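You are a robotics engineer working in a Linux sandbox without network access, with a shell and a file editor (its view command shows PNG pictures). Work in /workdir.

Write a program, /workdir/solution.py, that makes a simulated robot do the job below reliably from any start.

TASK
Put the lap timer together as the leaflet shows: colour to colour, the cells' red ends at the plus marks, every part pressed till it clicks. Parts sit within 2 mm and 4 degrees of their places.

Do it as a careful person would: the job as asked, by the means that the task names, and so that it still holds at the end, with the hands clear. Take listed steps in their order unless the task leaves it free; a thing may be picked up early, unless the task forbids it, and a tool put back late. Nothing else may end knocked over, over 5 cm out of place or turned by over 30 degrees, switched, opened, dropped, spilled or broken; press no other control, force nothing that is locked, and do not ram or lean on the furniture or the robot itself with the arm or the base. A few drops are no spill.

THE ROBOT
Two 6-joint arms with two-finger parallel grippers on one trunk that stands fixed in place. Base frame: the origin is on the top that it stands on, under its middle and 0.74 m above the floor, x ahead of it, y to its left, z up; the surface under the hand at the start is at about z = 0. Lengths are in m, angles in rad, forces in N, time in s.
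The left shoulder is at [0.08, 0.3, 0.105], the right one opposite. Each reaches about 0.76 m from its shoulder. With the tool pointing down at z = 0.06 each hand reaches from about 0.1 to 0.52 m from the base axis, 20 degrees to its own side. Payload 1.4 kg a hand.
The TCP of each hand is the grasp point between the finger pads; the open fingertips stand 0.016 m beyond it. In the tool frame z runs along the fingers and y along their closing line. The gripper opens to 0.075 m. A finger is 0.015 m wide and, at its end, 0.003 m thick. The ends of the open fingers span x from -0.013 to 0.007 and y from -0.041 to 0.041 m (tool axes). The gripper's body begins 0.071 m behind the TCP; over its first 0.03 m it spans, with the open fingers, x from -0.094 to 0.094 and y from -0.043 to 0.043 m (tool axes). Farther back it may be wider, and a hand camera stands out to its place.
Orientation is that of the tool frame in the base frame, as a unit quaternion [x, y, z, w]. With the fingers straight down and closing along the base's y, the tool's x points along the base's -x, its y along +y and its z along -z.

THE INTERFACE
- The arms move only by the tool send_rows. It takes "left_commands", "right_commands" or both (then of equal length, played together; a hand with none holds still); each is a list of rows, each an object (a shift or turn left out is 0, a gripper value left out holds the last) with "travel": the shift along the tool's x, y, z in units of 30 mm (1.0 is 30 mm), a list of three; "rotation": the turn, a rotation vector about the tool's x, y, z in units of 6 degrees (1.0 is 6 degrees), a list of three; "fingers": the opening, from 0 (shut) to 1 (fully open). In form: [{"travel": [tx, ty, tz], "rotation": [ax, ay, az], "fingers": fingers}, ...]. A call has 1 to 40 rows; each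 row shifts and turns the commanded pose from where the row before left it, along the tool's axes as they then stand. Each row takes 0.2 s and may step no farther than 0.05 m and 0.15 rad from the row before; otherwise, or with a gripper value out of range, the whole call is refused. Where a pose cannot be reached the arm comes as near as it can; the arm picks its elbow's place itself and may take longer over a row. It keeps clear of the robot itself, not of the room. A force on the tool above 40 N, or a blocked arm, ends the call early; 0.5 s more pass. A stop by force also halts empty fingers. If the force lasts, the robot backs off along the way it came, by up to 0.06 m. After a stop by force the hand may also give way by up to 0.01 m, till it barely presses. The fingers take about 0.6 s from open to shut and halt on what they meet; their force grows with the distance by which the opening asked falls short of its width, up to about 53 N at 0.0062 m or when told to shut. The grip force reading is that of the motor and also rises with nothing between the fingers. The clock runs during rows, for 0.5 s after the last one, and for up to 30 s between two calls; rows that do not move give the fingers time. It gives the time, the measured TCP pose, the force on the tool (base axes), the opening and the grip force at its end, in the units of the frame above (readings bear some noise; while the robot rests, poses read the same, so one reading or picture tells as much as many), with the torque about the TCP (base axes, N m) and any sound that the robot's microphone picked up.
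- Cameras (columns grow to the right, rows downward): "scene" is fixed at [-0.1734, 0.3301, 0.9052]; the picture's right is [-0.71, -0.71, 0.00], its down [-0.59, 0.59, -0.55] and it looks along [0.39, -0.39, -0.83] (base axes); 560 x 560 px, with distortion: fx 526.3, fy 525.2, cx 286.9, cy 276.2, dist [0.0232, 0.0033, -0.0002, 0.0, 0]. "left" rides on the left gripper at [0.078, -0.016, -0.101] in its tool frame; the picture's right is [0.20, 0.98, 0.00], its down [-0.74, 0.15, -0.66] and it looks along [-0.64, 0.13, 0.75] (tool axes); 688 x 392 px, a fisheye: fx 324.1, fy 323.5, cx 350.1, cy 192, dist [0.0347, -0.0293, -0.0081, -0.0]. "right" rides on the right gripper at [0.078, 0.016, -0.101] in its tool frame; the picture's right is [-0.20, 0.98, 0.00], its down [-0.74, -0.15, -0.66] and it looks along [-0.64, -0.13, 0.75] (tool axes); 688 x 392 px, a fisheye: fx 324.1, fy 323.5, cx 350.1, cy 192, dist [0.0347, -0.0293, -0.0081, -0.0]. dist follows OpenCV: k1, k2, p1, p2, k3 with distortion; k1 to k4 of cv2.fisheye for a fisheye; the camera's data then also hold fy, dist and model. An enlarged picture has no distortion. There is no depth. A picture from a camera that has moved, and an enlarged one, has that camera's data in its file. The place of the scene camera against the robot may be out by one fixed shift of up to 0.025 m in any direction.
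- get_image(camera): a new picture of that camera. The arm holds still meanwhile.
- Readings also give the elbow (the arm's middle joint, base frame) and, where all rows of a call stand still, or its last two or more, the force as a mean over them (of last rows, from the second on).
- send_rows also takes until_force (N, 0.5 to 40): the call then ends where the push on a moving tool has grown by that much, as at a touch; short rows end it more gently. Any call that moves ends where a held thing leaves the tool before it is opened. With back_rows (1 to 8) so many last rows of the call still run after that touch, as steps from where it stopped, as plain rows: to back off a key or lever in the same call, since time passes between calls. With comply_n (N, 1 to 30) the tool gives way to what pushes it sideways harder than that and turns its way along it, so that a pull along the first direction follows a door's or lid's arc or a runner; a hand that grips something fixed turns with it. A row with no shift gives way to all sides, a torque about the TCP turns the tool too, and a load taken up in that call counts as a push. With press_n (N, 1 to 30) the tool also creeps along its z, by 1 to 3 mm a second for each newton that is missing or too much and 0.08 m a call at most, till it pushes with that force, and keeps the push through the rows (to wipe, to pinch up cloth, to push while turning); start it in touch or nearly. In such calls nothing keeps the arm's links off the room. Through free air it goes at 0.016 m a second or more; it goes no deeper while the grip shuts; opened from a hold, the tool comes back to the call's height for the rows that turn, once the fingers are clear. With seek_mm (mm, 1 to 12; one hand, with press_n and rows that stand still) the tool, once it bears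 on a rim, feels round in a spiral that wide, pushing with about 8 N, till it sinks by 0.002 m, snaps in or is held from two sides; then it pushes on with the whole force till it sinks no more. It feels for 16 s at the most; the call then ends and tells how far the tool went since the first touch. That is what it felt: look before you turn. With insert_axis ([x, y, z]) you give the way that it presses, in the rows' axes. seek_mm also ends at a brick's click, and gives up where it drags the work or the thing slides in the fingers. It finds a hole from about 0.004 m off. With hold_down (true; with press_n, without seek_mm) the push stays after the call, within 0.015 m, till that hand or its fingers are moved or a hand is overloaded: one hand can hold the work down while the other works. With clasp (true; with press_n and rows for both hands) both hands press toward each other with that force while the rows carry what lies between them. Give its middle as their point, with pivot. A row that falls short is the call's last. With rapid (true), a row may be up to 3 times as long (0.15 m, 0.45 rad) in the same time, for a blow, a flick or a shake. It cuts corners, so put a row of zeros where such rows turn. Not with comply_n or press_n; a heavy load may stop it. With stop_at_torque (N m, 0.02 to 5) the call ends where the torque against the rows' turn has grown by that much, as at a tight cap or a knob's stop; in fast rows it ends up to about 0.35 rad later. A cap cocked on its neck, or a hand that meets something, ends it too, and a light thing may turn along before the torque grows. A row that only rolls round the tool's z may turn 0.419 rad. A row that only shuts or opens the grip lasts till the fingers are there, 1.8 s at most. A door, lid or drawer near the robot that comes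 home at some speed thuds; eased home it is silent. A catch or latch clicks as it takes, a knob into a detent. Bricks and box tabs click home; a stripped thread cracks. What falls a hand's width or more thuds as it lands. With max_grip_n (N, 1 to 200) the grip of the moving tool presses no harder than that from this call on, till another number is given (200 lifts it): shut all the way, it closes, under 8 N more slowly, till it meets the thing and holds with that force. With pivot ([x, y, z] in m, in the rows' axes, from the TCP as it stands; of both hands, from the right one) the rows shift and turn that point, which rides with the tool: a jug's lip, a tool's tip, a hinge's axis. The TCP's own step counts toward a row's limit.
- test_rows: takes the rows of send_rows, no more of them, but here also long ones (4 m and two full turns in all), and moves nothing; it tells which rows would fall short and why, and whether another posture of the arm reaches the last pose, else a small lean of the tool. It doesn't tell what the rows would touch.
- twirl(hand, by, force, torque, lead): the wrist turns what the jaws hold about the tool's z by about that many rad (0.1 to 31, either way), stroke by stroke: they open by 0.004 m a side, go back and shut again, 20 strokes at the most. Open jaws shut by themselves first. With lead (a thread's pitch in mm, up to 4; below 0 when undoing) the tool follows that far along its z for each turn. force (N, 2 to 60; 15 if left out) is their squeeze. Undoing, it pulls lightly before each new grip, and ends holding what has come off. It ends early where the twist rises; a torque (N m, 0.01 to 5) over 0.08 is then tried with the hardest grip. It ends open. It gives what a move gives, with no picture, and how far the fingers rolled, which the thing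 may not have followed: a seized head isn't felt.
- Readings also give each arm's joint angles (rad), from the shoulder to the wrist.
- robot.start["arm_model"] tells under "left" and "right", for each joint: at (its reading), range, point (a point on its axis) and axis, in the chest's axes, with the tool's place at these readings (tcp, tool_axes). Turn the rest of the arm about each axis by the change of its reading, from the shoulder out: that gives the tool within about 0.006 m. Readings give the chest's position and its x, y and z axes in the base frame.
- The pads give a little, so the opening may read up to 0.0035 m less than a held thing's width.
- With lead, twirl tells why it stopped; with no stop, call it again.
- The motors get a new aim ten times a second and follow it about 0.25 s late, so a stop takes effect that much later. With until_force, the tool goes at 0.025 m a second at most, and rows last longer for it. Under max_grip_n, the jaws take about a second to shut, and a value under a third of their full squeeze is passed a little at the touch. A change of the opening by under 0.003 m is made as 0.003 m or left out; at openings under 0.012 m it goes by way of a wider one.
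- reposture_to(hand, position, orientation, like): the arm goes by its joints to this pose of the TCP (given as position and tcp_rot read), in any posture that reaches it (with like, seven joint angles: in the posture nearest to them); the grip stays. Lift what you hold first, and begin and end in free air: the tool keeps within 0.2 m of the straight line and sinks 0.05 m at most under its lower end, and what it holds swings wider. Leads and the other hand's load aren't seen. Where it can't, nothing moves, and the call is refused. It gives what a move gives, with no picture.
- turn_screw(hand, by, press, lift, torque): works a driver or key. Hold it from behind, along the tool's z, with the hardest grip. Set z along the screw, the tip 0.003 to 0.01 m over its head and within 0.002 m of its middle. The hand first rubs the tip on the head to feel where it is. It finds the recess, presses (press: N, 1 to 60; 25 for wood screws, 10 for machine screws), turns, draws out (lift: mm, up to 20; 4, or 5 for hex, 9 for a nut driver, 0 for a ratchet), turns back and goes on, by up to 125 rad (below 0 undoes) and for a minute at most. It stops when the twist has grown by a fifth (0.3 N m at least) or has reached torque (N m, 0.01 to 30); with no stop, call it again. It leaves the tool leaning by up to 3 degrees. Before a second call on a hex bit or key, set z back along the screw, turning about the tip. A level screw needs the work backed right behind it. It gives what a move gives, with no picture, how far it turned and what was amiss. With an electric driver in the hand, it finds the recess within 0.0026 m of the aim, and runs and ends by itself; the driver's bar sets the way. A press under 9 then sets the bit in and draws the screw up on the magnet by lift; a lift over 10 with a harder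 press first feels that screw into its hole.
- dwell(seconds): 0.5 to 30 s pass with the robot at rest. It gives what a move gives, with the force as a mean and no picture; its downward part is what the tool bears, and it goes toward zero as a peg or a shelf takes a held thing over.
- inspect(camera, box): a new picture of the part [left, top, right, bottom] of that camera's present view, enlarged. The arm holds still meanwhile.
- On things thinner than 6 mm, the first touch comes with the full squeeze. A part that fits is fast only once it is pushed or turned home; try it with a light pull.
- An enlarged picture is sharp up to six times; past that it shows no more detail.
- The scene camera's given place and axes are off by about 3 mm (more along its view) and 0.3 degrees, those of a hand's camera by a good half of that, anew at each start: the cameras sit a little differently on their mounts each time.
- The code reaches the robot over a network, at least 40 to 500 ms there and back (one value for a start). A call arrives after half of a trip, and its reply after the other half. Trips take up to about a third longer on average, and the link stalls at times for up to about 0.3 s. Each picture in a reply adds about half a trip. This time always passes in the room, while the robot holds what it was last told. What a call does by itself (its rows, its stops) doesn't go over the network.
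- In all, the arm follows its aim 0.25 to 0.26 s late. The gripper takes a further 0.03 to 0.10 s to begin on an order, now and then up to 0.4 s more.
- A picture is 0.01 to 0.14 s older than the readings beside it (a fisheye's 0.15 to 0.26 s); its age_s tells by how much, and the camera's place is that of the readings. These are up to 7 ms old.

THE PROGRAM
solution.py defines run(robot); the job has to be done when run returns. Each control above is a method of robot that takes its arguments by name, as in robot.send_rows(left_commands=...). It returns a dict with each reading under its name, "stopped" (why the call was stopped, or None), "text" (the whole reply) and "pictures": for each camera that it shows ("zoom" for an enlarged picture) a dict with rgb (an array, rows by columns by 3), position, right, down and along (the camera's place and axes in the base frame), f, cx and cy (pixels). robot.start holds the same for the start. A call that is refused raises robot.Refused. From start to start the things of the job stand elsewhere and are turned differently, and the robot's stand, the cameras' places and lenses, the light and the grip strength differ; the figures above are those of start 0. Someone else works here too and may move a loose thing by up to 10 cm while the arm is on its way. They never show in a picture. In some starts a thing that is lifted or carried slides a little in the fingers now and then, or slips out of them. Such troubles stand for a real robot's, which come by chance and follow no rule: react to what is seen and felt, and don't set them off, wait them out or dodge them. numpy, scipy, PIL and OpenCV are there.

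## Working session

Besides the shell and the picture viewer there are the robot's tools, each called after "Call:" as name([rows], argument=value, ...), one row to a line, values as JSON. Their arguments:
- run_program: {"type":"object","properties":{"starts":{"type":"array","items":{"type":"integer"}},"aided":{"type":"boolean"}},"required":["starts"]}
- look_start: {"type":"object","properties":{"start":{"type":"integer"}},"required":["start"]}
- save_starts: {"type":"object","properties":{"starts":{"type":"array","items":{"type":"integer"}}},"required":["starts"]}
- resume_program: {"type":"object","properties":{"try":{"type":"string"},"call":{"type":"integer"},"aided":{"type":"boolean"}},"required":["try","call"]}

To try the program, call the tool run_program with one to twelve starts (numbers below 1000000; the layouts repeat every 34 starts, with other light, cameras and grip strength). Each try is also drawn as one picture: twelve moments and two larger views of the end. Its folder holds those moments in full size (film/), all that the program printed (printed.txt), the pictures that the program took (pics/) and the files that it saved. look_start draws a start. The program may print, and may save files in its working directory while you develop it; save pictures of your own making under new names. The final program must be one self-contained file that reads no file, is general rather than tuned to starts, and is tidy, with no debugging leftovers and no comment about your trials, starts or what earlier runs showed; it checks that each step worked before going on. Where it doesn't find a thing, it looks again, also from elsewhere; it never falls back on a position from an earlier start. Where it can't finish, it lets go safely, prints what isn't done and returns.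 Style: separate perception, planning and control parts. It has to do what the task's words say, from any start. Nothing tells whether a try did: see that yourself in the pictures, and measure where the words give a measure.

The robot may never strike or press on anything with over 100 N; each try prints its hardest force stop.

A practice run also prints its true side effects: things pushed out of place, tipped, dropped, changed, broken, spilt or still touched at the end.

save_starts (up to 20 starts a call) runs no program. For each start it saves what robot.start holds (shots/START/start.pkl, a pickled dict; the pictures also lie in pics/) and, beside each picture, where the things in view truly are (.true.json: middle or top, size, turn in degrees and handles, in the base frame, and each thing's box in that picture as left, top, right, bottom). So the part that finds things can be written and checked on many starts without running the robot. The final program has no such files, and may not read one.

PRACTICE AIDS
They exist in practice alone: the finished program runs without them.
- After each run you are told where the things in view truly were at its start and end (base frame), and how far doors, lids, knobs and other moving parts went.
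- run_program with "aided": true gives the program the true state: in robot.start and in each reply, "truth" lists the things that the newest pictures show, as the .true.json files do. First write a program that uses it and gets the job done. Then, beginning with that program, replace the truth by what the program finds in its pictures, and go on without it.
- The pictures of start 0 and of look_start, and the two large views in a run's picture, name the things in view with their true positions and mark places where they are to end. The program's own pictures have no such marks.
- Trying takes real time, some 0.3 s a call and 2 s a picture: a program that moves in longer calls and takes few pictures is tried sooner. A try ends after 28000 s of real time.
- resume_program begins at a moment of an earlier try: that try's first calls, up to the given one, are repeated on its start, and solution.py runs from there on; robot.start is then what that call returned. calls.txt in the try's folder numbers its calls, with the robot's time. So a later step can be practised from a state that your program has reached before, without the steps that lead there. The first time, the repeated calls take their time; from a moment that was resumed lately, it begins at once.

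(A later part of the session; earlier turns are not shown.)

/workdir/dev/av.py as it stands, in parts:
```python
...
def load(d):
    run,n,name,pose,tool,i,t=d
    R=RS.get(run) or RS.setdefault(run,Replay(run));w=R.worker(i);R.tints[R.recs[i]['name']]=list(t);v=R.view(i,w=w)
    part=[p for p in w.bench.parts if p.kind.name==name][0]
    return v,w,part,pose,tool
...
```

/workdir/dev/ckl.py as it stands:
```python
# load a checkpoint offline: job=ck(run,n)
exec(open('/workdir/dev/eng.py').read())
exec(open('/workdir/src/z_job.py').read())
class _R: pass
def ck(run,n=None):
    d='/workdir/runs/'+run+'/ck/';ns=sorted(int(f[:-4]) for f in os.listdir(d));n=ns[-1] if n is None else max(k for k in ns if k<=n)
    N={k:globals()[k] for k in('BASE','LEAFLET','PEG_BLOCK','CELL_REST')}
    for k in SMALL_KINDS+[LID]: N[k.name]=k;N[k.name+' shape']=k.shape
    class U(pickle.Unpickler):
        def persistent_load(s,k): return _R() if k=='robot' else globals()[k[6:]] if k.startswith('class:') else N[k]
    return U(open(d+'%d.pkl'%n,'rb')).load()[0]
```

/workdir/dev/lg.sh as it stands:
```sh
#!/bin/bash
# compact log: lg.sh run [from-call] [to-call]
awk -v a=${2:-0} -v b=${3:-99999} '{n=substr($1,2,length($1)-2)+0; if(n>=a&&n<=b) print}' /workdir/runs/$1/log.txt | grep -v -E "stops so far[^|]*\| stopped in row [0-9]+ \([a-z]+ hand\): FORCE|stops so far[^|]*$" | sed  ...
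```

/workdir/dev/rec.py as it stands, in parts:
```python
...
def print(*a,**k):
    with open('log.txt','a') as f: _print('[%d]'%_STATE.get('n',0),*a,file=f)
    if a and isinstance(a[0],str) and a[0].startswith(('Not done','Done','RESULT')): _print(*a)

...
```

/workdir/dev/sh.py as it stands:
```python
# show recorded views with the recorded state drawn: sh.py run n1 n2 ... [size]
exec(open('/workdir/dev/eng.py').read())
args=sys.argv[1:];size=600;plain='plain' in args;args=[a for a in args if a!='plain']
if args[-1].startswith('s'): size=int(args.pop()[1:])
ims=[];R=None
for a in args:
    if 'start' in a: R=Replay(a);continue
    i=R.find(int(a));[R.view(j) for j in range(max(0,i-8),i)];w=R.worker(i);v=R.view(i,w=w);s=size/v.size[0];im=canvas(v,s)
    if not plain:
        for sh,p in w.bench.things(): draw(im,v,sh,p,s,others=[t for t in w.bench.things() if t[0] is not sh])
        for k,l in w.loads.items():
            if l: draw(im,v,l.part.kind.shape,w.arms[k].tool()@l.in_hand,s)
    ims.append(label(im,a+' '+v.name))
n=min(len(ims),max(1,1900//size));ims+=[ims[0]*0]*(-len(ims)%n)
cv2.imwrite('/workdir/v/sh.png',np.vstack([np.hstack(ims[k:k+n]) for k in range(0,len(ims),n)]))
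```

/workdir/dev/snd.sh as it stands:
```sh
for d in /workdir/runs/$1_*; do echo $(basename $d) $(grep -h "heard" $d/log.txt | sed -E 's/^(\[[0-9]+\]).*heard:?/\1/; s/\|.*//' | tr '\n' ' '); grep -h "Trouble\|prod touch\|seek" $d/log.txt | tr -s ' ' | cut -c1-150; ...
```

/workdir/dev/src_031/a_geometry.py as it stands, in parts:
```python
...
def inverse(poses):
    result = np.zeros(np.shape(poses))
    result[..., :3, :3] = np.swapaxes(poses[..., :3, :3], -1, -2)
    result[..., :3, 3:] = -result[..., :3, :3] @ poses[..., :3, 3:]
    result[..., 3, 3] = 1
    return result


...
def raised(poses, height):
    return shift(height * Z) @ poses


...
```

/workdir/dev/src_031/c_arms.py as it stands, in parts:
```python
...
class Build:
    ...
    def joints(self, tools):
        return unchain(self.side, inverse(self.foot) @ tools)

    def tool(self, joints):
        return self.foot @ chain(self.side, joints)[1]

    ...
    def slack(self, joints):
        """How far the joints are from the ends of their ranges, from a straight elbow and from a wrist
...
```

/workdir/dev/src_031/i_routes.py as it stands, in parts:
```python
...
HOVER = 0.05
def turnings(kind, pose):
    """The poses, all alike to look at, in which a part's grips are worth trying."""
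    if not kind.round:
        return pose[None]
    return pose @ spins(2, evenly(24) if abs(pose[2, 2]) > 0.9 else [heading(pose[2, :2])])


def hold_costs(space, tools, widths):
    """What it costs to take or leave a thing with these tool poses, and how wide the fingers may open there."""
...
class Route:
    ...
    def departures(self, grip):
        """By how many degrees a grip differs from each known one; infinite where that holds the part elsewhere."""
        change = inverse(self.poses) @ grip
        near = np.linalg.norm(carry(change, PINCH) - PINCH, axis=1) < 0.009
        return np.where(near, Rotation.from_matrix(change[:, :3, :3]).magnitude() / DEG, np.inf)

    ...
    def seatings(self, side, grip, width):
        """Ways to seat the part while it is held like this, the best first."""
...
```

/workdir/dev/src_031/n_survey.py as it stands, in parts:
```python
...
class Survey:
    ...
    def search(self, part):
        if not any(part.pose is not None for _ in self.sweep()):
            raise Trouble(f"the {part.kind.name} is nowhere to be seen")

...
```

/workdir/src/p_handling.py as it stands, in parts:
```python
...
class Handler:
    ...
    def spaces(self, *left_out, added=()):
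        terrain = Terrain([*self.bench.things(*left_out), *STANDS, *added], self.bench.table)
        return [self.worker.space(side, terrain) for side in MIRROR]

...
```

Call:
run_program(starts=[64,67,74,93])

```text
start 64: the program ran to its end; ended at 1653 s after 876 calls; force stops 0; side effects: none; picture: runs/031_start64/film.png
truly, at the start (base frame, m): red receiver middle [0.489, 0.404, 0.011], turned 14.0 degrees; yellow receiver middle [0.54, 0.484, 0.011], turned -2.0 degrees; green receiver middle [0.46, 0.271, 0.011], turned -173.0 degrees; blue receiver middle [0.303, 0.312, 0.011], turned -115.0 degrees; purple cell middle [0.118, -0.156, 0.009], turned -81.0 degrees; purple cell middle [0.171, -0.068, 0.009], turned -51.0 degrees; processor module middle [0.246, -0.305, 0.014], turned -100.0 degrees; grey timer lid middle [0.408, -0.184, 0.024], turned 92.0 degrees; red stub aerial middle [0.342, 0.575, 0.008], turned 73.0 degrees; yellow stub aerial middle [0.391, 0.407, 0.02], turned 84.0 degrees; green stub aerial middle [0.335, 0.511, 0.008], turned -152.0 degrees; blue stub aerial middle [0.404, 0.151, 0.008], turned -29.0 degrees; orange menu knob middle [0.058, -0.113, 0.008], turned 80.0 degrees; peg block middle [0.38, 0.385, 0.011], turned -90.0 degrees; cell rest middle [0.259, -0.074, 0.004], turned -99.0 degrees; timer base middle [0.3, 0.13, 0.016], turned -90.0 degrees
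truly, at the end (base frame, m): yellow receiver middle [0.334, 0.154, 0.037], turned -90.0 degrees; green receiver middle [0.334, 0.106, 0.037], turned -90.0 degrees; blue receiver middle [0.334, 0.058, 0.037], turned -89.0 degrees; processor module middle [0.266, 0.13, 0.036], turned -90.0 degrees; grey timer lid middle [0.3, 0.13, 0.037], turned -90.0 degrees; red stub aerial middle [0.342, 0.202, 0.08], turned 106.0 degrees; yellow stub aerial middle [0.342, 0.154, 0.08], turned 112.0 degrees; green stub aerial middle [0.342, 0.106, 0.08], turned 75.0 degrees; blue stub aerial middle [0.342, 0.058, 0.08], turned 72.0 degrees; orange menu knob middle [0.26, 0.13, 0.054], turned -33.0 degrees; peg block middle [0.38, 0.385, 0.011], turned -90.0 degrees; timer base middle [0.3, 0.13, 0.016], turned -90.0 degrees; cell rest middle [0.259, -0.074, 0.004], turned -99.0 degrees; leaflet middle [0.614, 0.149, 0.133], turned -90.0 degrees
RESULT [] troubles 7 cpu 310

start 67: the program ran to its end; ended at 1762 s after 890 calls; force stops 0; side effects: none; picture: runs/031_start67/film.png
truly, at the start (base frame, m): red receiver middle [0.483, 0.212, 0.011], turned -11.0 degrees; yellow receiver middle [0.472, 0.005, 0.011], turned 29.0 degrees; green receiver middle [0.103, 0.118, 0.011], turned 77.0 degrees; blue receiver middle [0.177, -0.102, 0.011], turned -131.0 degrees; purple cell middle [0.106, -0.19, 0.009], turned 101.0 degrees; purple cell middle [0.141, -0.359, 0.009], turned 88.0 degrees; processor module middle [0.47, -0.238, 0.014], turned 147.0 degrees; grey timer lid middle [0.465, -0.531, 0.024], turned 98.0 degrees; red stub aerial middle [0.445, -0.143, 0.008], turned 52.0 degrees; yellow stub aerial middle [0.248, 0.202, 0.008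], turned -41.0 degrees; green stub aerial middle [0.208, 0.066, 0.008], turned -172.0 degrees; blue stub aerial middle [0.369, -0.059, 0.008], turned 0.0 degrees; orange menu knob middle [0.246, -0.466, 0.008], turned -96.0 degrees; cell rest middle [0.257, -0.36, 0.004], turned -90.0 degrees; timer base middle [0.3, -0.17, 0.016], turned -90.0 degrees; peg block middle [0.38, 0.085, 0.011], turned -90.0 degrees
truly, at the end (base frame, m): red receiver middle [0.334, -0.098, 0.037], turned -91.0 degrees; yellow receiver middle [0.334, -0.146, 0.037], turned -90.0 degrees; green receiver middle [0.334, -0.194, 0.037], turned -91.0 degrees; blue receiver middle [0.334, -0.242, 0.037], turned -90.0 degrees; processor module middle [0.266, -0.17, 0.036], turned -90.0 degrees; grey timer lid middle [0.3, -0.17, 0.037], turned -90.0 degrees; red stub aerial middle [0.342, -0.098, 0.08], turned -120.0 degrees; yellow stub aerial middle [0.342, -0.146, 0.08], turned -59.0 degrees; green stub aerial middle [0.342, -0.194, 0.08], turned -60.0 degrees; blue stub aerial middle [0.342, -0.242, 0.08], turned 113.0 degrees; orange menu knob middle [0.26, -0.17, 0.054], turned 7.0 degrees; cell rest middle [0.257, -0.36, 0.004], turned -90.0 degrees; timer base middle [0.3, -0.17, 0.016], turned -90.0 degrees; peg block middle [0.38, 0.085, 0.011], turned -90.0 degrees
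RESULT [] troubles 5 cpu 340

start 74: the program ran to its end; ended at 2314 s after 1104 calls; force stops 0; side effects: none; picture: runs/031_start74/film.png
truly, at the start (base frame, m): red receiver middle [0.458, 0.247, 0.011], turned -90.0 degrees; yellow receiver middle [0.436, 0.011, 0.011], turned 76.0 degrees; green receiver middle [0.544, 0.356, 0.011], turned 97.0 degrees; blue receiver middle [0.281, 0.308, 0.011], turned 68.0 degrees; purple cell middle [0.09, -0.16, 0.009], turned -43.0 degrees; purple cell middle [0.291, -0.144, 0.013], turned -74.0 degrees; grey timer lid middle [0.401, -0.326, 0.024], turned -167.0 degrees; red stub aerial middle [0.246, 0.258, 0.008], turned -162.0 degrees; yellow stub aerial middle [0.416, 0.148, 0.016], turned -18.0 degrees; green stub aerial middle [0.35, 0.434, 0.008], turned 96.0 degrees; blue stub aerial middle [0.185, 0.354, 0.008], turned 14.0 degrees; orange menu knob middle [0.373, -0.189, 0.008], turned -166.0 degrees; peg block middle [0.38, 0.262, 0.011], turned -83.0 degrees; cell rest middle [0.267, -0.151, 0.004], turned -74.0 degrees; leaflet middle [0.609, 0.07, 0.133], turned -90.0 degrees; timer base middle [0.3, 0.03, 0.016], turned -90.0 degrees
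truly, at the end (base frame, m): red receiver middle [0.334, 0.102, 0.037], turned -90.0 degrees; yellow receiver middle [0.334, 0.054, 0.037], turned -89.0 degrees; green receiver middle [0.334, 0.006, 0.037], turned -90.0 degrees; blue receiver middle [0.334, -0.042, 0.037], turned -90.0 degrees; processor module middle [0.266, 0.03, 0.036], turned -91.0 degrees; grey timer lid middle [0.3, 0.03, 0.037], turned -90.0 degrees; red stub aerial middle [0.342, 0.102, 0.08], turned 75.0 degrees; yellow stub aerial middle [0.342, 0.054, 0.08], turned -114.0 degrees; green stub aerial middle [0.342, 0.006, 0.08], turned 75.0 degrees; blue stub aerial middle [0.342, -0.042, 0.08], turned 120.0 degrees; orange menu knob middle [0.26, 0.03, 0.054], turned -14.0 degrees; peg block middle [0.38, 0.262, 0.011], turned -83.0 degrees; cell rest middle [0.266, -0.151, 0.004], turned -74.0 degrees; timer base middle [0.3, 0.03, 0.016], turned -90.0 degrees
RESULT [] troubles 5 cpu 348

start 93: the program ran to its end; ended at 1312 s after 748 calls; force stops 0; side effects: none; picture: runs/031_start93/film.png
truly, at the start (base frame, m): red receiver middle [0.154, 0.154, 0.011], turned -133.0 degrees; yellow receiver middle [0.453, 0.464, 0.011], turned 133.0 degrees; green receiver middle [0.301, 0.381, 0.011], turned -178.0 degrees; blue receiver middle [0.425, 0.051, 0.011], turned 13.0 degrees; purple cell middle [0.23, -0.16, 0.009], turned 123.0 degrees; purple cell middle [0.278, -0.048, 0.013], turned -84.0 degrees; processor module middle [0.082, 0.105, 0.014], turned -104.0 degrees; grey timer lid middle [0.406, -0.135, 0.024], turned -95.0 degrees; red stub aerial middle [0.435, 0.326, 0.008], turned 6.0 degrees; yellow stub aerial middle [0.167, 0.483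, 0.008], turned 168.0 degrees; green stub aerial middle [0.342, 0.542, 0.008], turned -159.0 degrees; blue stub aerial middle [0.161, 0.418, 0.008], turned 122.0 degrees; orange menu knob middle [0.428, -0.283, 0.008], turned 17.0 degrees; peg block middle [0.38, 0.385, 0.011], turned -90.0 degrees; timer base middle [0.3, 0.13, 0.016], turned -90.0 degrees; leaflet middle [0.605, 0.188, 0.133], turned -88.0 degrees
truly, at the end (base frame, m): red receiver middle [0.334, 0.202, 0.037], turned -91.0 degrees; yellow receiver middle [0.334, 0.154, 0.037], turned -91.0 degrees; green receiver middle [0.334, 0.106, 0.037], turned -90.0 degrees; blue receiver middle [0.334, 0.058, 0.037], turned -90.0 degrees; grey timer lid middle [0.3, 0.13, 0.037], turned -90.0 degrees; red stub aerial middle [0.342, 0.202, 0.08], turned -75.0 degrees; yellow stub aerial middle [0.342, 0.154, 0.08], turned 92.0 degrees; green stub aerial middle [0.342, 0.106, 0.08], turned 121.0 degrees; blue stub aerial middle [0.342, 0.058, 0.08], turned 90.0 degrees; orange menu knob middle [0.26, 0.13, 0.054], turned 75.0 degrees; peg block middle [0.38, 0.385, 0.011], turned -90.0 degrees; timer base middle [0.3, 0.13, 0.016], turned -90.0 degrees; cell rest middle [0.253, -0.051, 0.004], turned -84.0 degrees; leaflet middle [0.605, 0.188, 0.133], turned -88.0 degrees
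RESULT [] troubles 0 cpu 275
```

```bash
cd /workdir; bash dev/snd.sh 031; for r in runs/031_*; do echo $r; grep -h -E "Trouble|leant|thud|regrip|prod touch" $r/log.txt | sed -e 's/  */ /g' | cut -c1-170; done
```

```text
031_start64 [152] snap [254] snap [340] snap [392] snap [426] snap [459] snap [515] snap [591] snap [661] snap [711] snap [777] snap [842] snap [872] snap
[205] seek [ 0.2 2.6 3.4 0.5 0.7 -0. ] False
[221] prod touch [ 1.2 -0.3 9.8 -0.1 -0.7 0.4] False
[222] Trouble: the green receiver does not click
[226] Trouble: the green receiver has to be taken off and seated anew
[269] Trouble: the left arm was stopped: stopped in row 6 (left hand): the held thing left the tool; the commanded pose is now the measured one
[347] Trouble: the blue receiver is not where it was seen
[514] seek [1.2 2. 2.9 0.2 0.2 0.7] False
[555] Trouble: the right arm was stopped: stopped in row 20 (right hand): the held thing left the tool; the commanded pose is now the measured one
[762] seek [-0.5 -1.9 9.8 -0.7 0. 0.2] False
[762] Trouble: the green aerial did not go into its seat
[828] seek [-2.2 0. 9.6 0.1 -0.6 -0.2] False
[828] Trouble: the yellow aerial did not go into its seat
[872] seek [ 0.6 2.3 0.5 -1.6 -0.2 -0. ] True
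031_start67 [194] snap [330] snap [398] snap [468] snap [541] snap [573] snap [622] snap [654] snap [703] snap, pop [705] snap [751] snap, pop [753] snap [802] snap [856] snap, pop [857] snap [886] snap
[266] seek [-2.5 -0. 3.1 -1.4 1.6 -1.2] False
[282] prod touch [ 1.1 0.9 10.3 0.3 -0.3 0.2] False
[283] Trouble: the red receiver does not click
[296] prod touch [ 0.4 0.8 9.3 0.3 -0.8 -0. ] False
[297] Trouble: the red receiver does not click
[302] Trouble: the red receiver is not on its seat
[478] Trouble: the right arm was stopped: a pose was out of reach
[485] Trouble: the hand can't go down to the cell
[886] seek [ 0.1 -1.8 1.5 -0.3 -1. 0. ] True
031_start74 [135] snap [183] snap [251] snap [299] snap [338] snap [370] snap [420] snap [455] snap [875] snap [946] snap [1015] snap [1064] snap [1100] snap
[308] Trouble: the hand can't go down to the cell
[454] seek [-3.6 -0.2 1.6 -0.7 -0.6 0. ] False
[563] Trouble: the blue aerial has been taken up again and again
[666] Trouble: the blue aerial has been taken up again and again
[772] Trouble: the blue aerial has been taken up again and again
[860] seek [-1.8 -0.7 11.1 -0.4 -0.7 -0.4] False
[860] Trouble: the blue aerial did not go into its seat
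[945] seek [-1.3 -0.5 -1.1 -0.3 -0.5 -0.7] False
[1063] seek [-1.4 -0.7 0.3 -0.6 -0.7 -0.5] False
[1098] seek [ 2.1 -2. 2.2 0.9 0.3 -0.1] False
031_start93 [132] snap [180] snap [249] snap [316] snap [347] snap [380] snap [456] snap [491] snap [542] snap [612] snap [662] snap [713] snap [744] snap
[490] seek [-1.9 0.4 0.4 1.6 -0.6 -0.4] False
runs/031_start64
[221] prod touch [ 1.2 -0.3 9.8 -0.1 -0.7 0.4] False
[222] Trouble: the green receiver does not click
[226] Trouble: the green receiver has to be taken off and seated anew
[269] Trouble: the left arm was stopped: stopped in row 6 (left hand): the held thing left the tool; the commanded pose is now the measured one
[347] Trouble: the blue receiver is not where it was seen
[555] Trouble: the right arm was stopped: stopped in row 20 (right hand): the held thing left the tool; the commanded pose is now the measured one
[762] Trouble: the green aerial did not go into its seat
[828] Trouble: the yellow aerial did not go into its seat
runs/031_start67
[282] prod touch [ 1.1 0.9 10.3 0.3 -0.3 0.2] False
[283] Trouble: the red receiver does not click
[296] prod touch [ 0.4 0.8 9.3 0.3 -0.8 -0. ] False
[297] Trouble: the red receiver does not click
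[302] Trouble: the red receiver is not on its seat
[478] Trouble: the right arm was stopped: a pose was out of reach
[485] Trouble: the hand can't go down to the cell
runs/031_start74
[308] Trouble: the hand can't go down to the cell
[563] Trouble: the blue aerial has been taken up again and again
[666] Trouble: the blue aerial has been taken up again and again
[772] Trouble: the blue aerial has been taken up again and again
[860] Trouble: the blue aerial did not go into its seat
runs/031_start93
```

```bash
cd /workdir && W=150 dev/lg.sh 031_start74 456 560 | grep -v -E "timer 0|sank|==" | head -40; echo; W=150 dev/lg.sh 031_start74 772 862 | grep -E "take|set down|seat" 
```

```text
[463] examine blue aerial [1064, 1067] q0.86 f0.94 [-1.2 -2.9 -1.4 -0.2 0.7 -0.7]
[463] take blue aerial left cost 7.3 tool [0.203 0.357 0.017] [0.209 0. -0.978] w 0.014 0.028
[473] in hand 887 887 q0.78 f0.94 [-0.1 -0.7 0.6 -0. 0.5 -0.1]
[476] set down left cost 7.0 tool [0.23 0.409 0.017] [0.205 0.001 -0.979] up [0.999 0. 0.04]
[483] examine blue aerial [728, 719, -335, 727, -308, -190, -70] q0.84 f0.94 [1.5 -0.4 -0.4 0.3 0.5 -1.2]
[483] take blue aerial left cost 4.3 tool [0.186 0.436 0.019] [-0.671 -0. -0.741] w 0.018 0.032
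[493] in hand 291 291 q0.57 f0.89 [-0.4 -0.1 0. -0.4 -0. -0.4]
[496] set down left cost 3.7 tool [0.231 0.392 0.063] [0.71 -0.006 -0.704] up [0. 0. 1.]
[503] examine blue aerial [854, 844, 828, 102, -169, -205, -292] q0.91 f0.96 [1.7 3. -0.3 0.6 -0.1 0.1]
[503] take blue aerial left cost 0.6 tool [0.231 0.401 0.067] [-0.286 0.001 -0.958] w 0.018 0.032
[513] in hand 736 736 q0.78 f0.87 [0.3 0.2 0.2 -0.3 -0.3 0.1]
[516] set down left cost 3.2 tool [0.23 0.4 0.068] [-0.27 -0.007 -0.963] up [0. 0. 1.]
[523] examine blue aerial [824, 834, 824, -60, -155, -181, -227] q0.90 f0.96 [-0.6 -0.4 -0.3 0.6 -0.1 -0.1]
[523] take blue aerial left cost 0.6 tool [0.229 0.398 0.067] [-0.286 -0.001 -0.958] w 0.018 0.032
[533] in hand 838 838 q0.83 f0.94 [0.5 -0.6 0.1 0.4 -0.4 -0.1]
[536] set down left cost 3.2 tool [0.23 0.4 0.067] [-0.268 0.011 -0.963] up [0. 0. 1.]
[543] examine blue aerial [821, 821, 803, -93, -189, -217, -268] q0.88 f0.96 [-0.9 -1.7 -0.6 0.4 -0.2 -0.]
[543] take blue aerial left cost 0.6 tool [0.228 0.397 0.067] [-0.284 0. -0.959] w 0.018 0.032
[553] in hand 691 691 q0.75 f0.86 [0.1 0.3 0.3 -0.7 -0.4 0.2]
[556] set down left cost 3.3 tool [0.23 0.401 0.067] [-0.27 -0.015 -0.963] up [0. 0. 1.]

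[772] Trouble: the blue aerial has been taken up again and again
[775] take blue aerial left cost 0.8 tool [0.309 0.242 0.067] [-0.287 -0. -0.958] w 0.018 0.032
[788] set down left cost 2.9 tool [0.309 0.24 0.067] [-0.273 0.009 -0.962] up [0. 0. 1.]
[795] take blue aerial left cost 0.9 tool [0.305 0.24 0.067] [-0.287 -0. -0.958] w 0.018 0.032
[808] set down left cost 3.2 tool [0.31 0.241 0.067] [-0.273 -0.009 -0.962] up [0. 0. 1.]
[818] take blue aerial left cost 1.1 tool [0.308 0.239 0.067] [-0.288 0. -0.958] w 0.018 0.032
[831] set down left cost 2.9 tool [0.309 0.24 0.068] [-0.275 -0.012 -0.961] up [0. 0. 1.]
[838] take blue aerial left cost 1.1 tool [0.307 0.239 0.067] [-0.288 -0.001 -0.958] w 0.018 0.032
[851] seat blue aerial left cost 0.5 tool [0.342 -0.041 0.114] [-0.272 -0.011 -0.962] w 0.018 0.032
[860] Trouble: the blue aerial did not go into its seat
```

```bash
cd /workdir && cat > dev/t26.py <<'EOF'
exec(open('/workdir/dev/ckl.py').read())
for n in (513,533,785,848):
    job=ck('031_start74',n);w=job.worker;h=job.handler;side='left';arm=w.arms[side];load=w.loads[side]
    route=h.route(load.part);grip=inverse(load.in_hand);print(n,'barred',{k:len(v) for k,v in w.barred.items()},'to_go',route.to_go[:,:6].round(1).tolist(),'dep',route.departures(grip)[:6].round(1),load.sure,load.tries)
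    S=route.seatings(side,grip,load.width);print(' seatings',[(round(m.cost,1),m.tool[:3,2].round(2).tolist()) for m in S[:4]],len(S))
    for g in [grip]+list(route.poses[:6]):
        tools=turnings(load.part.kind,route.seat)@g;b=arm.build
        s0=b.slack(b.joints(tools));s1=b.slack(b.joints(raised(tools,HOVER)));print('  best slack',np.minimum(s0,s1).max().round(3),(np.minimum(s0,s1)>0.04).sum(),'finite',np.isfinite(hold_costs(route.spaces[0],tools,np.full(24,0.018))[0]).sum(),(g[:3,3]*1e3).round(1))
EOF
python dev/t26.py 2>&1 | cut -c1-220
```

```text
513 barred {'left': 0, 'right': 0} to_go [[inf, inf, inf, inf, 2.7, 0.5], [inf, inf, inf, inf, 0.1, 0.5]] dep [179.8  15.7 179.8   7.7 179.9   0.6] True 0
 seatings [] 0
  best slack 0.018 0 finite 0 [-0.2 -0.1 67.8]
  best slack -0.199 0 finite 0 [ 2.  0. 67.]
  best slack -0.199 0 finite 0 [-2.  0. 67.]
  best slack -0.037 0 finite 0 [ 3.4  0.  66.6]
  best slack -0.628 0 finite 0 [-0.6  0.  67.2]
  best slack 0.051 1 finite 1 [ 4.7  0.  66.1]
  best slack 0.043 1 finite 1 [ 0.8  0.  67.2]
533 barred {'left': 0, 'right': 0} to_go [[inf, inf, inf, inf, 2.7, 0.5], [inf, inf, inf, inf, 0.1, 0.5]] dep [179.9  15.5 179.9   7.6 180.    0.8] True 0
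 seatings [] 0
  best slack 0.013 0 finite 0 [-0.3  0.  67.3]
  best slack -0.199 0 finite 0 [ 2.  0. 67.]
  best slack -0.199 0 finite 0 [-2.  0. 67.]
  best slack -0.037 0 finite 0 [ 3.4  0.  66.6]
  best slack -0.628 0 finite 0 [-0.6  0.  67.2]
  best slack 0.051 1 finite 1 [ 4.7  0.  66.1]
  best slack 0.043 1 finite 1 [ 0.8  0.  67.2]
785 barred {'left': 0, 'right': 0} to_go [[inf, inf, inf, inf, 2.7, 0.5], [inf, inf, inf, inf, 0.1, 0.5]] dep [179.8  15.9 179.8   7.9 179.7   0.6] True 0
 seatings [] 0
  best slack 0.036 0 finite 0 [ 0.9 -0.6 67. ]
  best slack -0.199 0 finite 0 [ 2.  0. 67.]
  best slack -0.199 0 finite 0 [-2.  0. 67.]
  best slack -0.037 0 finite 0 [ 3.4  0.  66.6]
  best slack -0.628 0 finite 0 [-0.6  0.  67.2]
  best slack 0.051 1 finite 1 [ 4.7  0.  66.1]
  best slack 0.043 1 finite 1 [ 0.8  0.  67.2]
848 barred {'left': 0, 'right': 0} to_go [[inf, inf, inf, inf, 2.7, 0.5], [inf, inf, inf, inf, 0.1, 0.5]] dep [179.7  15.8 179.6   7.8 179.6   0.7] True 0
 seatings [(np.float64(0.5), [0.19, -0.2, -0.96])] 1
  best slack 0.041 1 finite 1 [ 1.1 -0.8 66.6]
  best slack -0.199 0 finite 0 [ 2.  0. 67.]
  best slack -0.199 0 finite 0 [-2.  0. 67.]
  best slack -0.037 0 finite 0 [ 3.4  0.  66.6]
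  best slack -0.628 0 finite 0 [-0.6  0.  67.2]
  best slack 0.051 1 finite 1 [ 4.7  0.  66.1]
  best slack 0.043 1 finite 1 [ 0.8  0.  67.2]
```

```bash
cd /workdir && W=150 dev/lg.sh 031_start67 255 305 | grep -v -E "sank|==" | head -30; echo; W=150 dev/lg.sh 031_start64 195 230 | grep -v -E "sank|==" | head -24; python - <<'EOF'
import pickle
for r,a,b in (('031_start67',255,305),('031_start64',195,230)):
    f=open('/workdir/runs/%s/views.pkl'%r,'rb');V=[]
    try:
        while 1: V.append(pickle.load(f)['n'])
    except EOFError: pass
    print([v for v in V if a<v<b])
EOF
```

```text
[257] seat red receiver right cost 0.0 tool [0.334 -0.097 0.043] [-0.01 -0.003 -1.] w 0.034 0.048
[258] in hand 762 762 q0.84 f0.92 [0.6 0.4 0. -0.2 0.1 -0.]
[259] timer 0.7 753 [0.8 0.5 0.3 0.5 -0.1 0.1] [0.07 0.1 0.23 0.17 0.13 0.07]
[259] off by [-1.3 -1.2 -0.2 -0.9 0.6 -0.2]
[263] above [-0.8 -0.7 8.6 -0.2 0.3 0.1]
[264] touch [-1.8 -0.2 4.7 -0.3 0.2 0.3] False
[266] send_rows: the right tool went since the first touch: [-0.0022, 0.0011, -0.0002]
[266] seek [-2.5 -0. 3.1 -1.4 1.6 -1.2] False
[267] press 10 [-3.9 -1. 4.3 -1.7 1.8 -1.2] False
[268] press 16 [-3.7 -1.8 3.8 -1.8 1.6 -1.2] False
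[269] press 22 [-4.9 -2.7 3.7 -2.2 1.5 -1.1] False
[278] timer 0.67 741 [-0.3 0.9 -0.2 -0. 0. 0.1] [0.11 0.07 0.17 0.14 0.17 0.06]
[282] prod touch [1.1 0.9 10.3 0.3 -0.3 0.2] False
[283] Trouble: the red receiver does not click
[287] examine red receiver [283, 402, 200, 266, 173, 134, 277, 261, 307, 114] q0.94 f0.89 [0.3 -2. -2.3 -0.2 -4.1 -0.4]
[292] timer 0.63 732 [0.4 1.2 0.2 -0.1 -0. 0.2] [0.12 0.07 0.2 0.16 0.19 0.06]
[296] prod touch [0.4 0.8 9.3 0.3 -0.8 -0.] False
[297] Trouble: the red receiver does not click
[301] examine red receiver [138, 240, 222, 233, 324, 331, 312, 315, 157, 213] q0.63 f0.79 None
[302] found [('red receiver', [329.0, -101.0, 49.0])] lost []
[302] Trouble: the red receiver is not on its seat

[195] in hand 690 690 q0.73 f0.91 [0. 0. 0.4 0.1 0.4 0.1]
[196] timer 0.72 778 [0.7 -1.1 0. -0. 0.2 0.] [0.05 0.08 0.16 0.11 0.12 0.05]
[196] off by [-2.2 2.2 1.6 0.3 0.2 -0.3]
[198] timer 0.73 779 [0.3 -1.3 0.3 -0. 0.3 -0.] [0.05 0.08 0.16 0.11 0.12 0.05]
[198] off by [0.4 -0.2 2.7 -0.1 -0.2 -0.1]
[202] above [-0.7 0.4 8. 0.4 0.3 -0.3]
[203] touch [-0.4 0.9 4.2 0.4 0.3 -0.] False
[205] send_rows: the left tool went since the first touch: [0.0004, 0.0013, -0.0001]
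[205] seek [0.2 2.6 3.4 0.5 0.7 -0.] False
[206] press 10 [-1.2 2.6 4. 0.5 0.5 0.] False
[207] press 16 [-1.9 2.1 2.9 0.5 0.5 -0.] False
[208] press 22 [-3. 3.7 2.9 0.8 0.6 -0.] False
[217] timer 0.69 935 [1.7 -1.8 0. 0. -0. -0.2] [0.06 0.05 0.13 0.12 0.15 0.04]
[221] prod touch [1.2 -0.3 9.8 -0.1 -0.7 0.4] False
[222] Trouble: the green receiver does not click
[226] examine green receiver [488, 483, 485, 294, 311, 163, 177, 125, 256, 129] q0.90 f0.89 [-3.1 3.7 3.8 -0.1 1. 0.2]
[226] Trouble: the green receiver has to be taken off and seated anew
[258, 259, 265, 278, 287, 292, 301, 302]
[196, 198, 204, 217, 226]
```

```bash
cd /workdir && python dev/sh.py 031_start67 259 265 287 031_start64 198 204 226
```

```text
(no output)
```

View /workdir/v/sh.png

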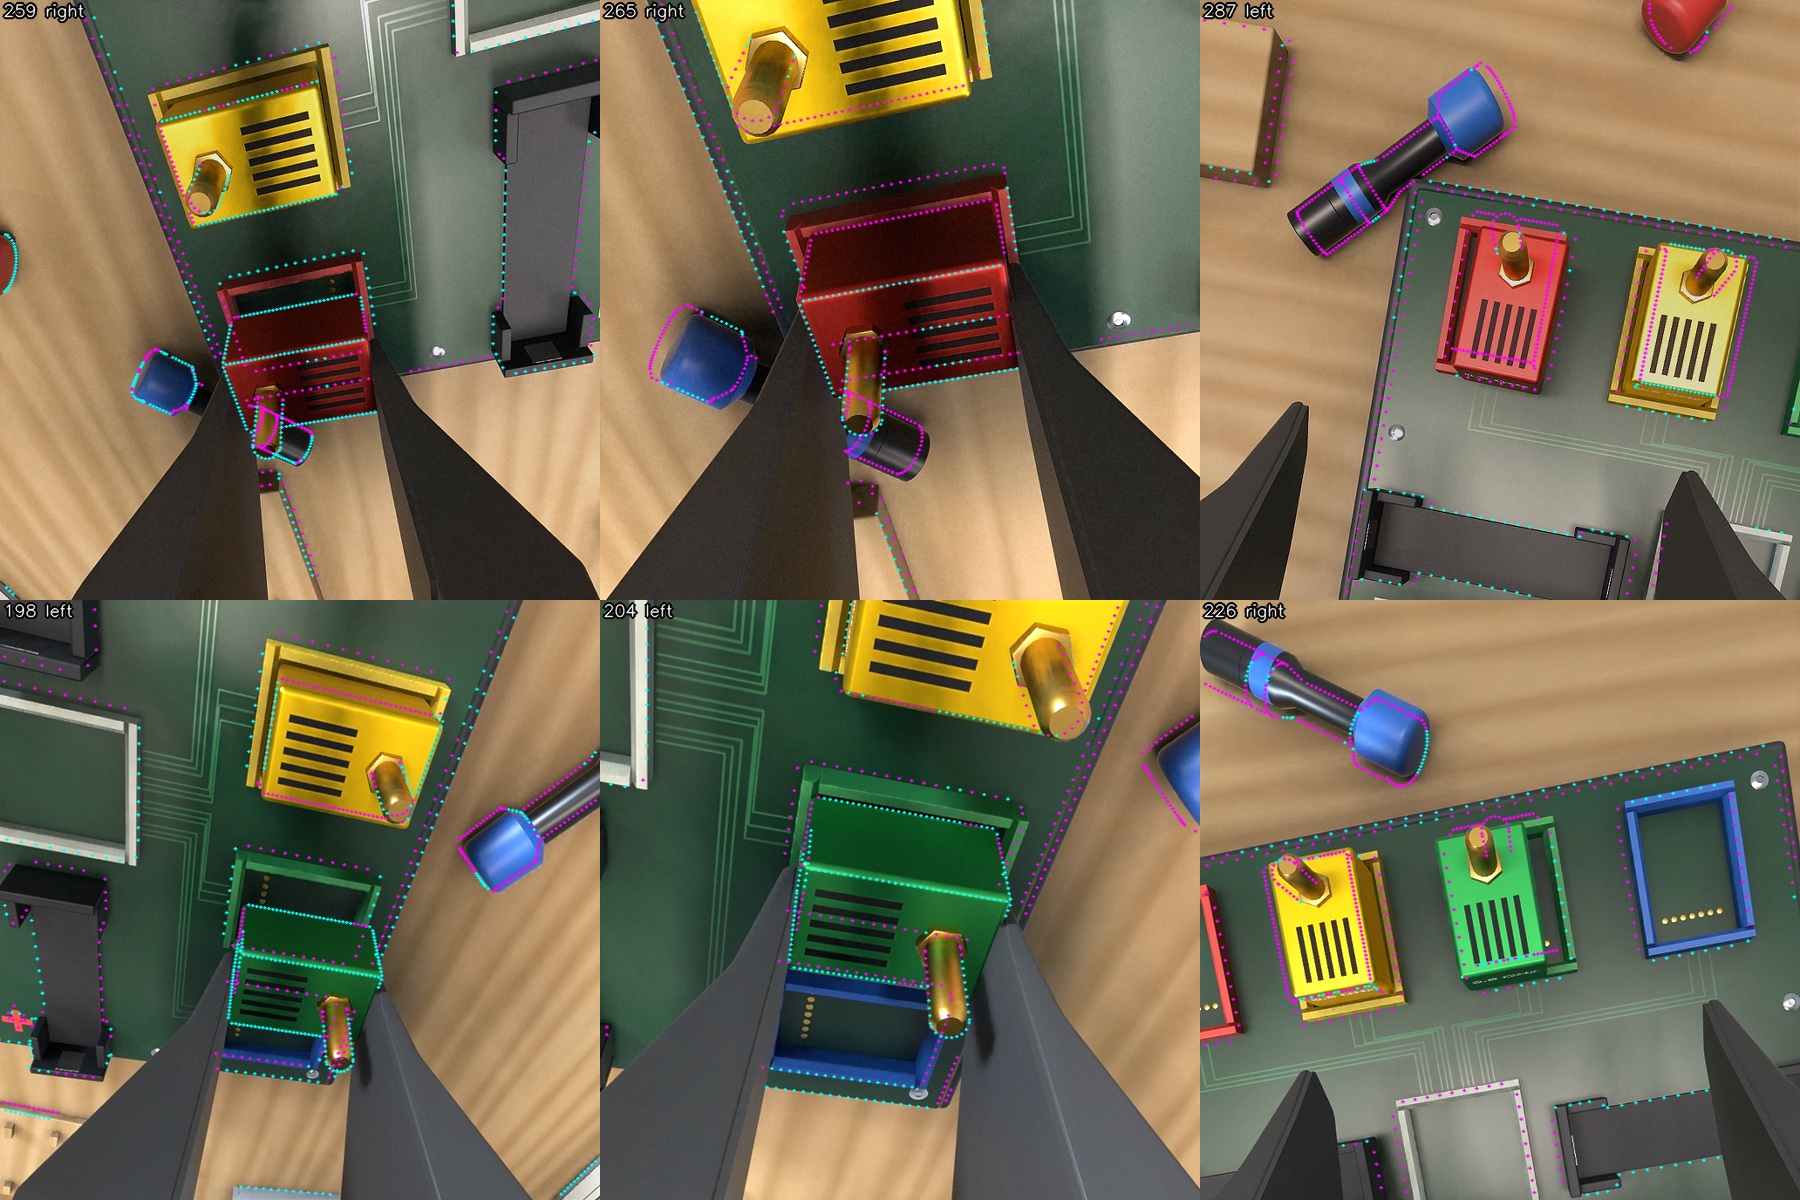

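```bash
cd /workdir && python - <<'EOF'
import re,glob,collections
for f in sorted(glob.glob('/workdir/runs/0[23][0-9]*/log.txt')):
    if f.split('/')[-2]<'021' or '028' in f or '030' in f or '026' in f: continue
    L=open(f).read().splitlines();cur=None
    for i,l in enumerate(L):
        m=re.search(r'== (.*?) (loose|held|placed|seated)',l)
        if m: cur=m.group(1)
        if re.search(r'press 22.*False',l):
            nxt=[re.sub(r'\s+',' ',x)[:60] for x in L[i+1:i+9] if re.search('prod touch|heard|Trouble',x)][:2]
            print(f.split('/')[-2],cur,re.sub(r'\s+',' ',l)[:50],nxt)
EOF
```

```text
022_start1 red receiver [220] press 22 [-1.9 -0.9 1.9 1.5 -3. -1.5] False ['[231] prod touch [ 0.1 -0.9 -1.1 -0.2 -0.1 -0.2] False', '[232] send_rows: heard: snap | stopped in row 3 (left hand):']
022_start11 processor [739] press 22 [-0.3 -0.3 3.2 -1.7 -0.5 -0.5] Fals ['[750] send_rows: heard: snap | stopped in row 7 (right hand)', '[750] prod touch [ 0.9 -1.9 0.6 0.3 0.2 -0.3] True']
022_start20 yellow receiver [212] press 22 [-3.1 2.7 5.4 1.6 -3.7 -0.7] False ['[223] prod touch [-0.3 0.6 5.7 -0.2 0.1 -0.1] False', '[226] send_rows: heard: snap | stopped in row 8 (left hand):']
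024_start21 cell [378] press 22 [-1.3 1.7 4.1 0.8 0.3 0.3] False ['[389] prod touch [-1. -1.1 3.2 -0. 0.3 0. ] False', '[390] send_rows: heard: snap | stopped in row 4 (right hand)']
024_start22 red receiver [196] press 22 [-0.3 1.2 3. -2.4 -0.8 -0.3] False ['[209] prod touch [-1.5 0.4 0.5 0.1 -0.2 0.2] False', '[210] send_rows: heard: snap | stopped in row 3 (right hand)']
027_start35 cell [430] press 22 [-1.1 -1. 6.6 -0.2 -0.7 -0.2] False ['[443] prod touch [-1.3 -0.4 5.2 -0.2 0.3 0.1] False', '[444] send_rows: heard: snap | stopped in row 5 (left hand):']
031_start64 green receiver [208] press 22 [-3. 3.7 2.9 0.8 0.6 -0. ] False ['[221] prod touch [ 1.2 -0.3 9.8 -0.1 -0.7 0.4] False', '[222] Trouble: the green receiver does not click']
031_start67 red receiver [269] press 22 [-4.9 -2.7 3.7 -2.2 1.5 -1.1] False ['[282] prod touch [ 1.1 0.9 10.3 0.3 -0.3 0.2] False', '[283] Trouble: the red receiver does not click']
```

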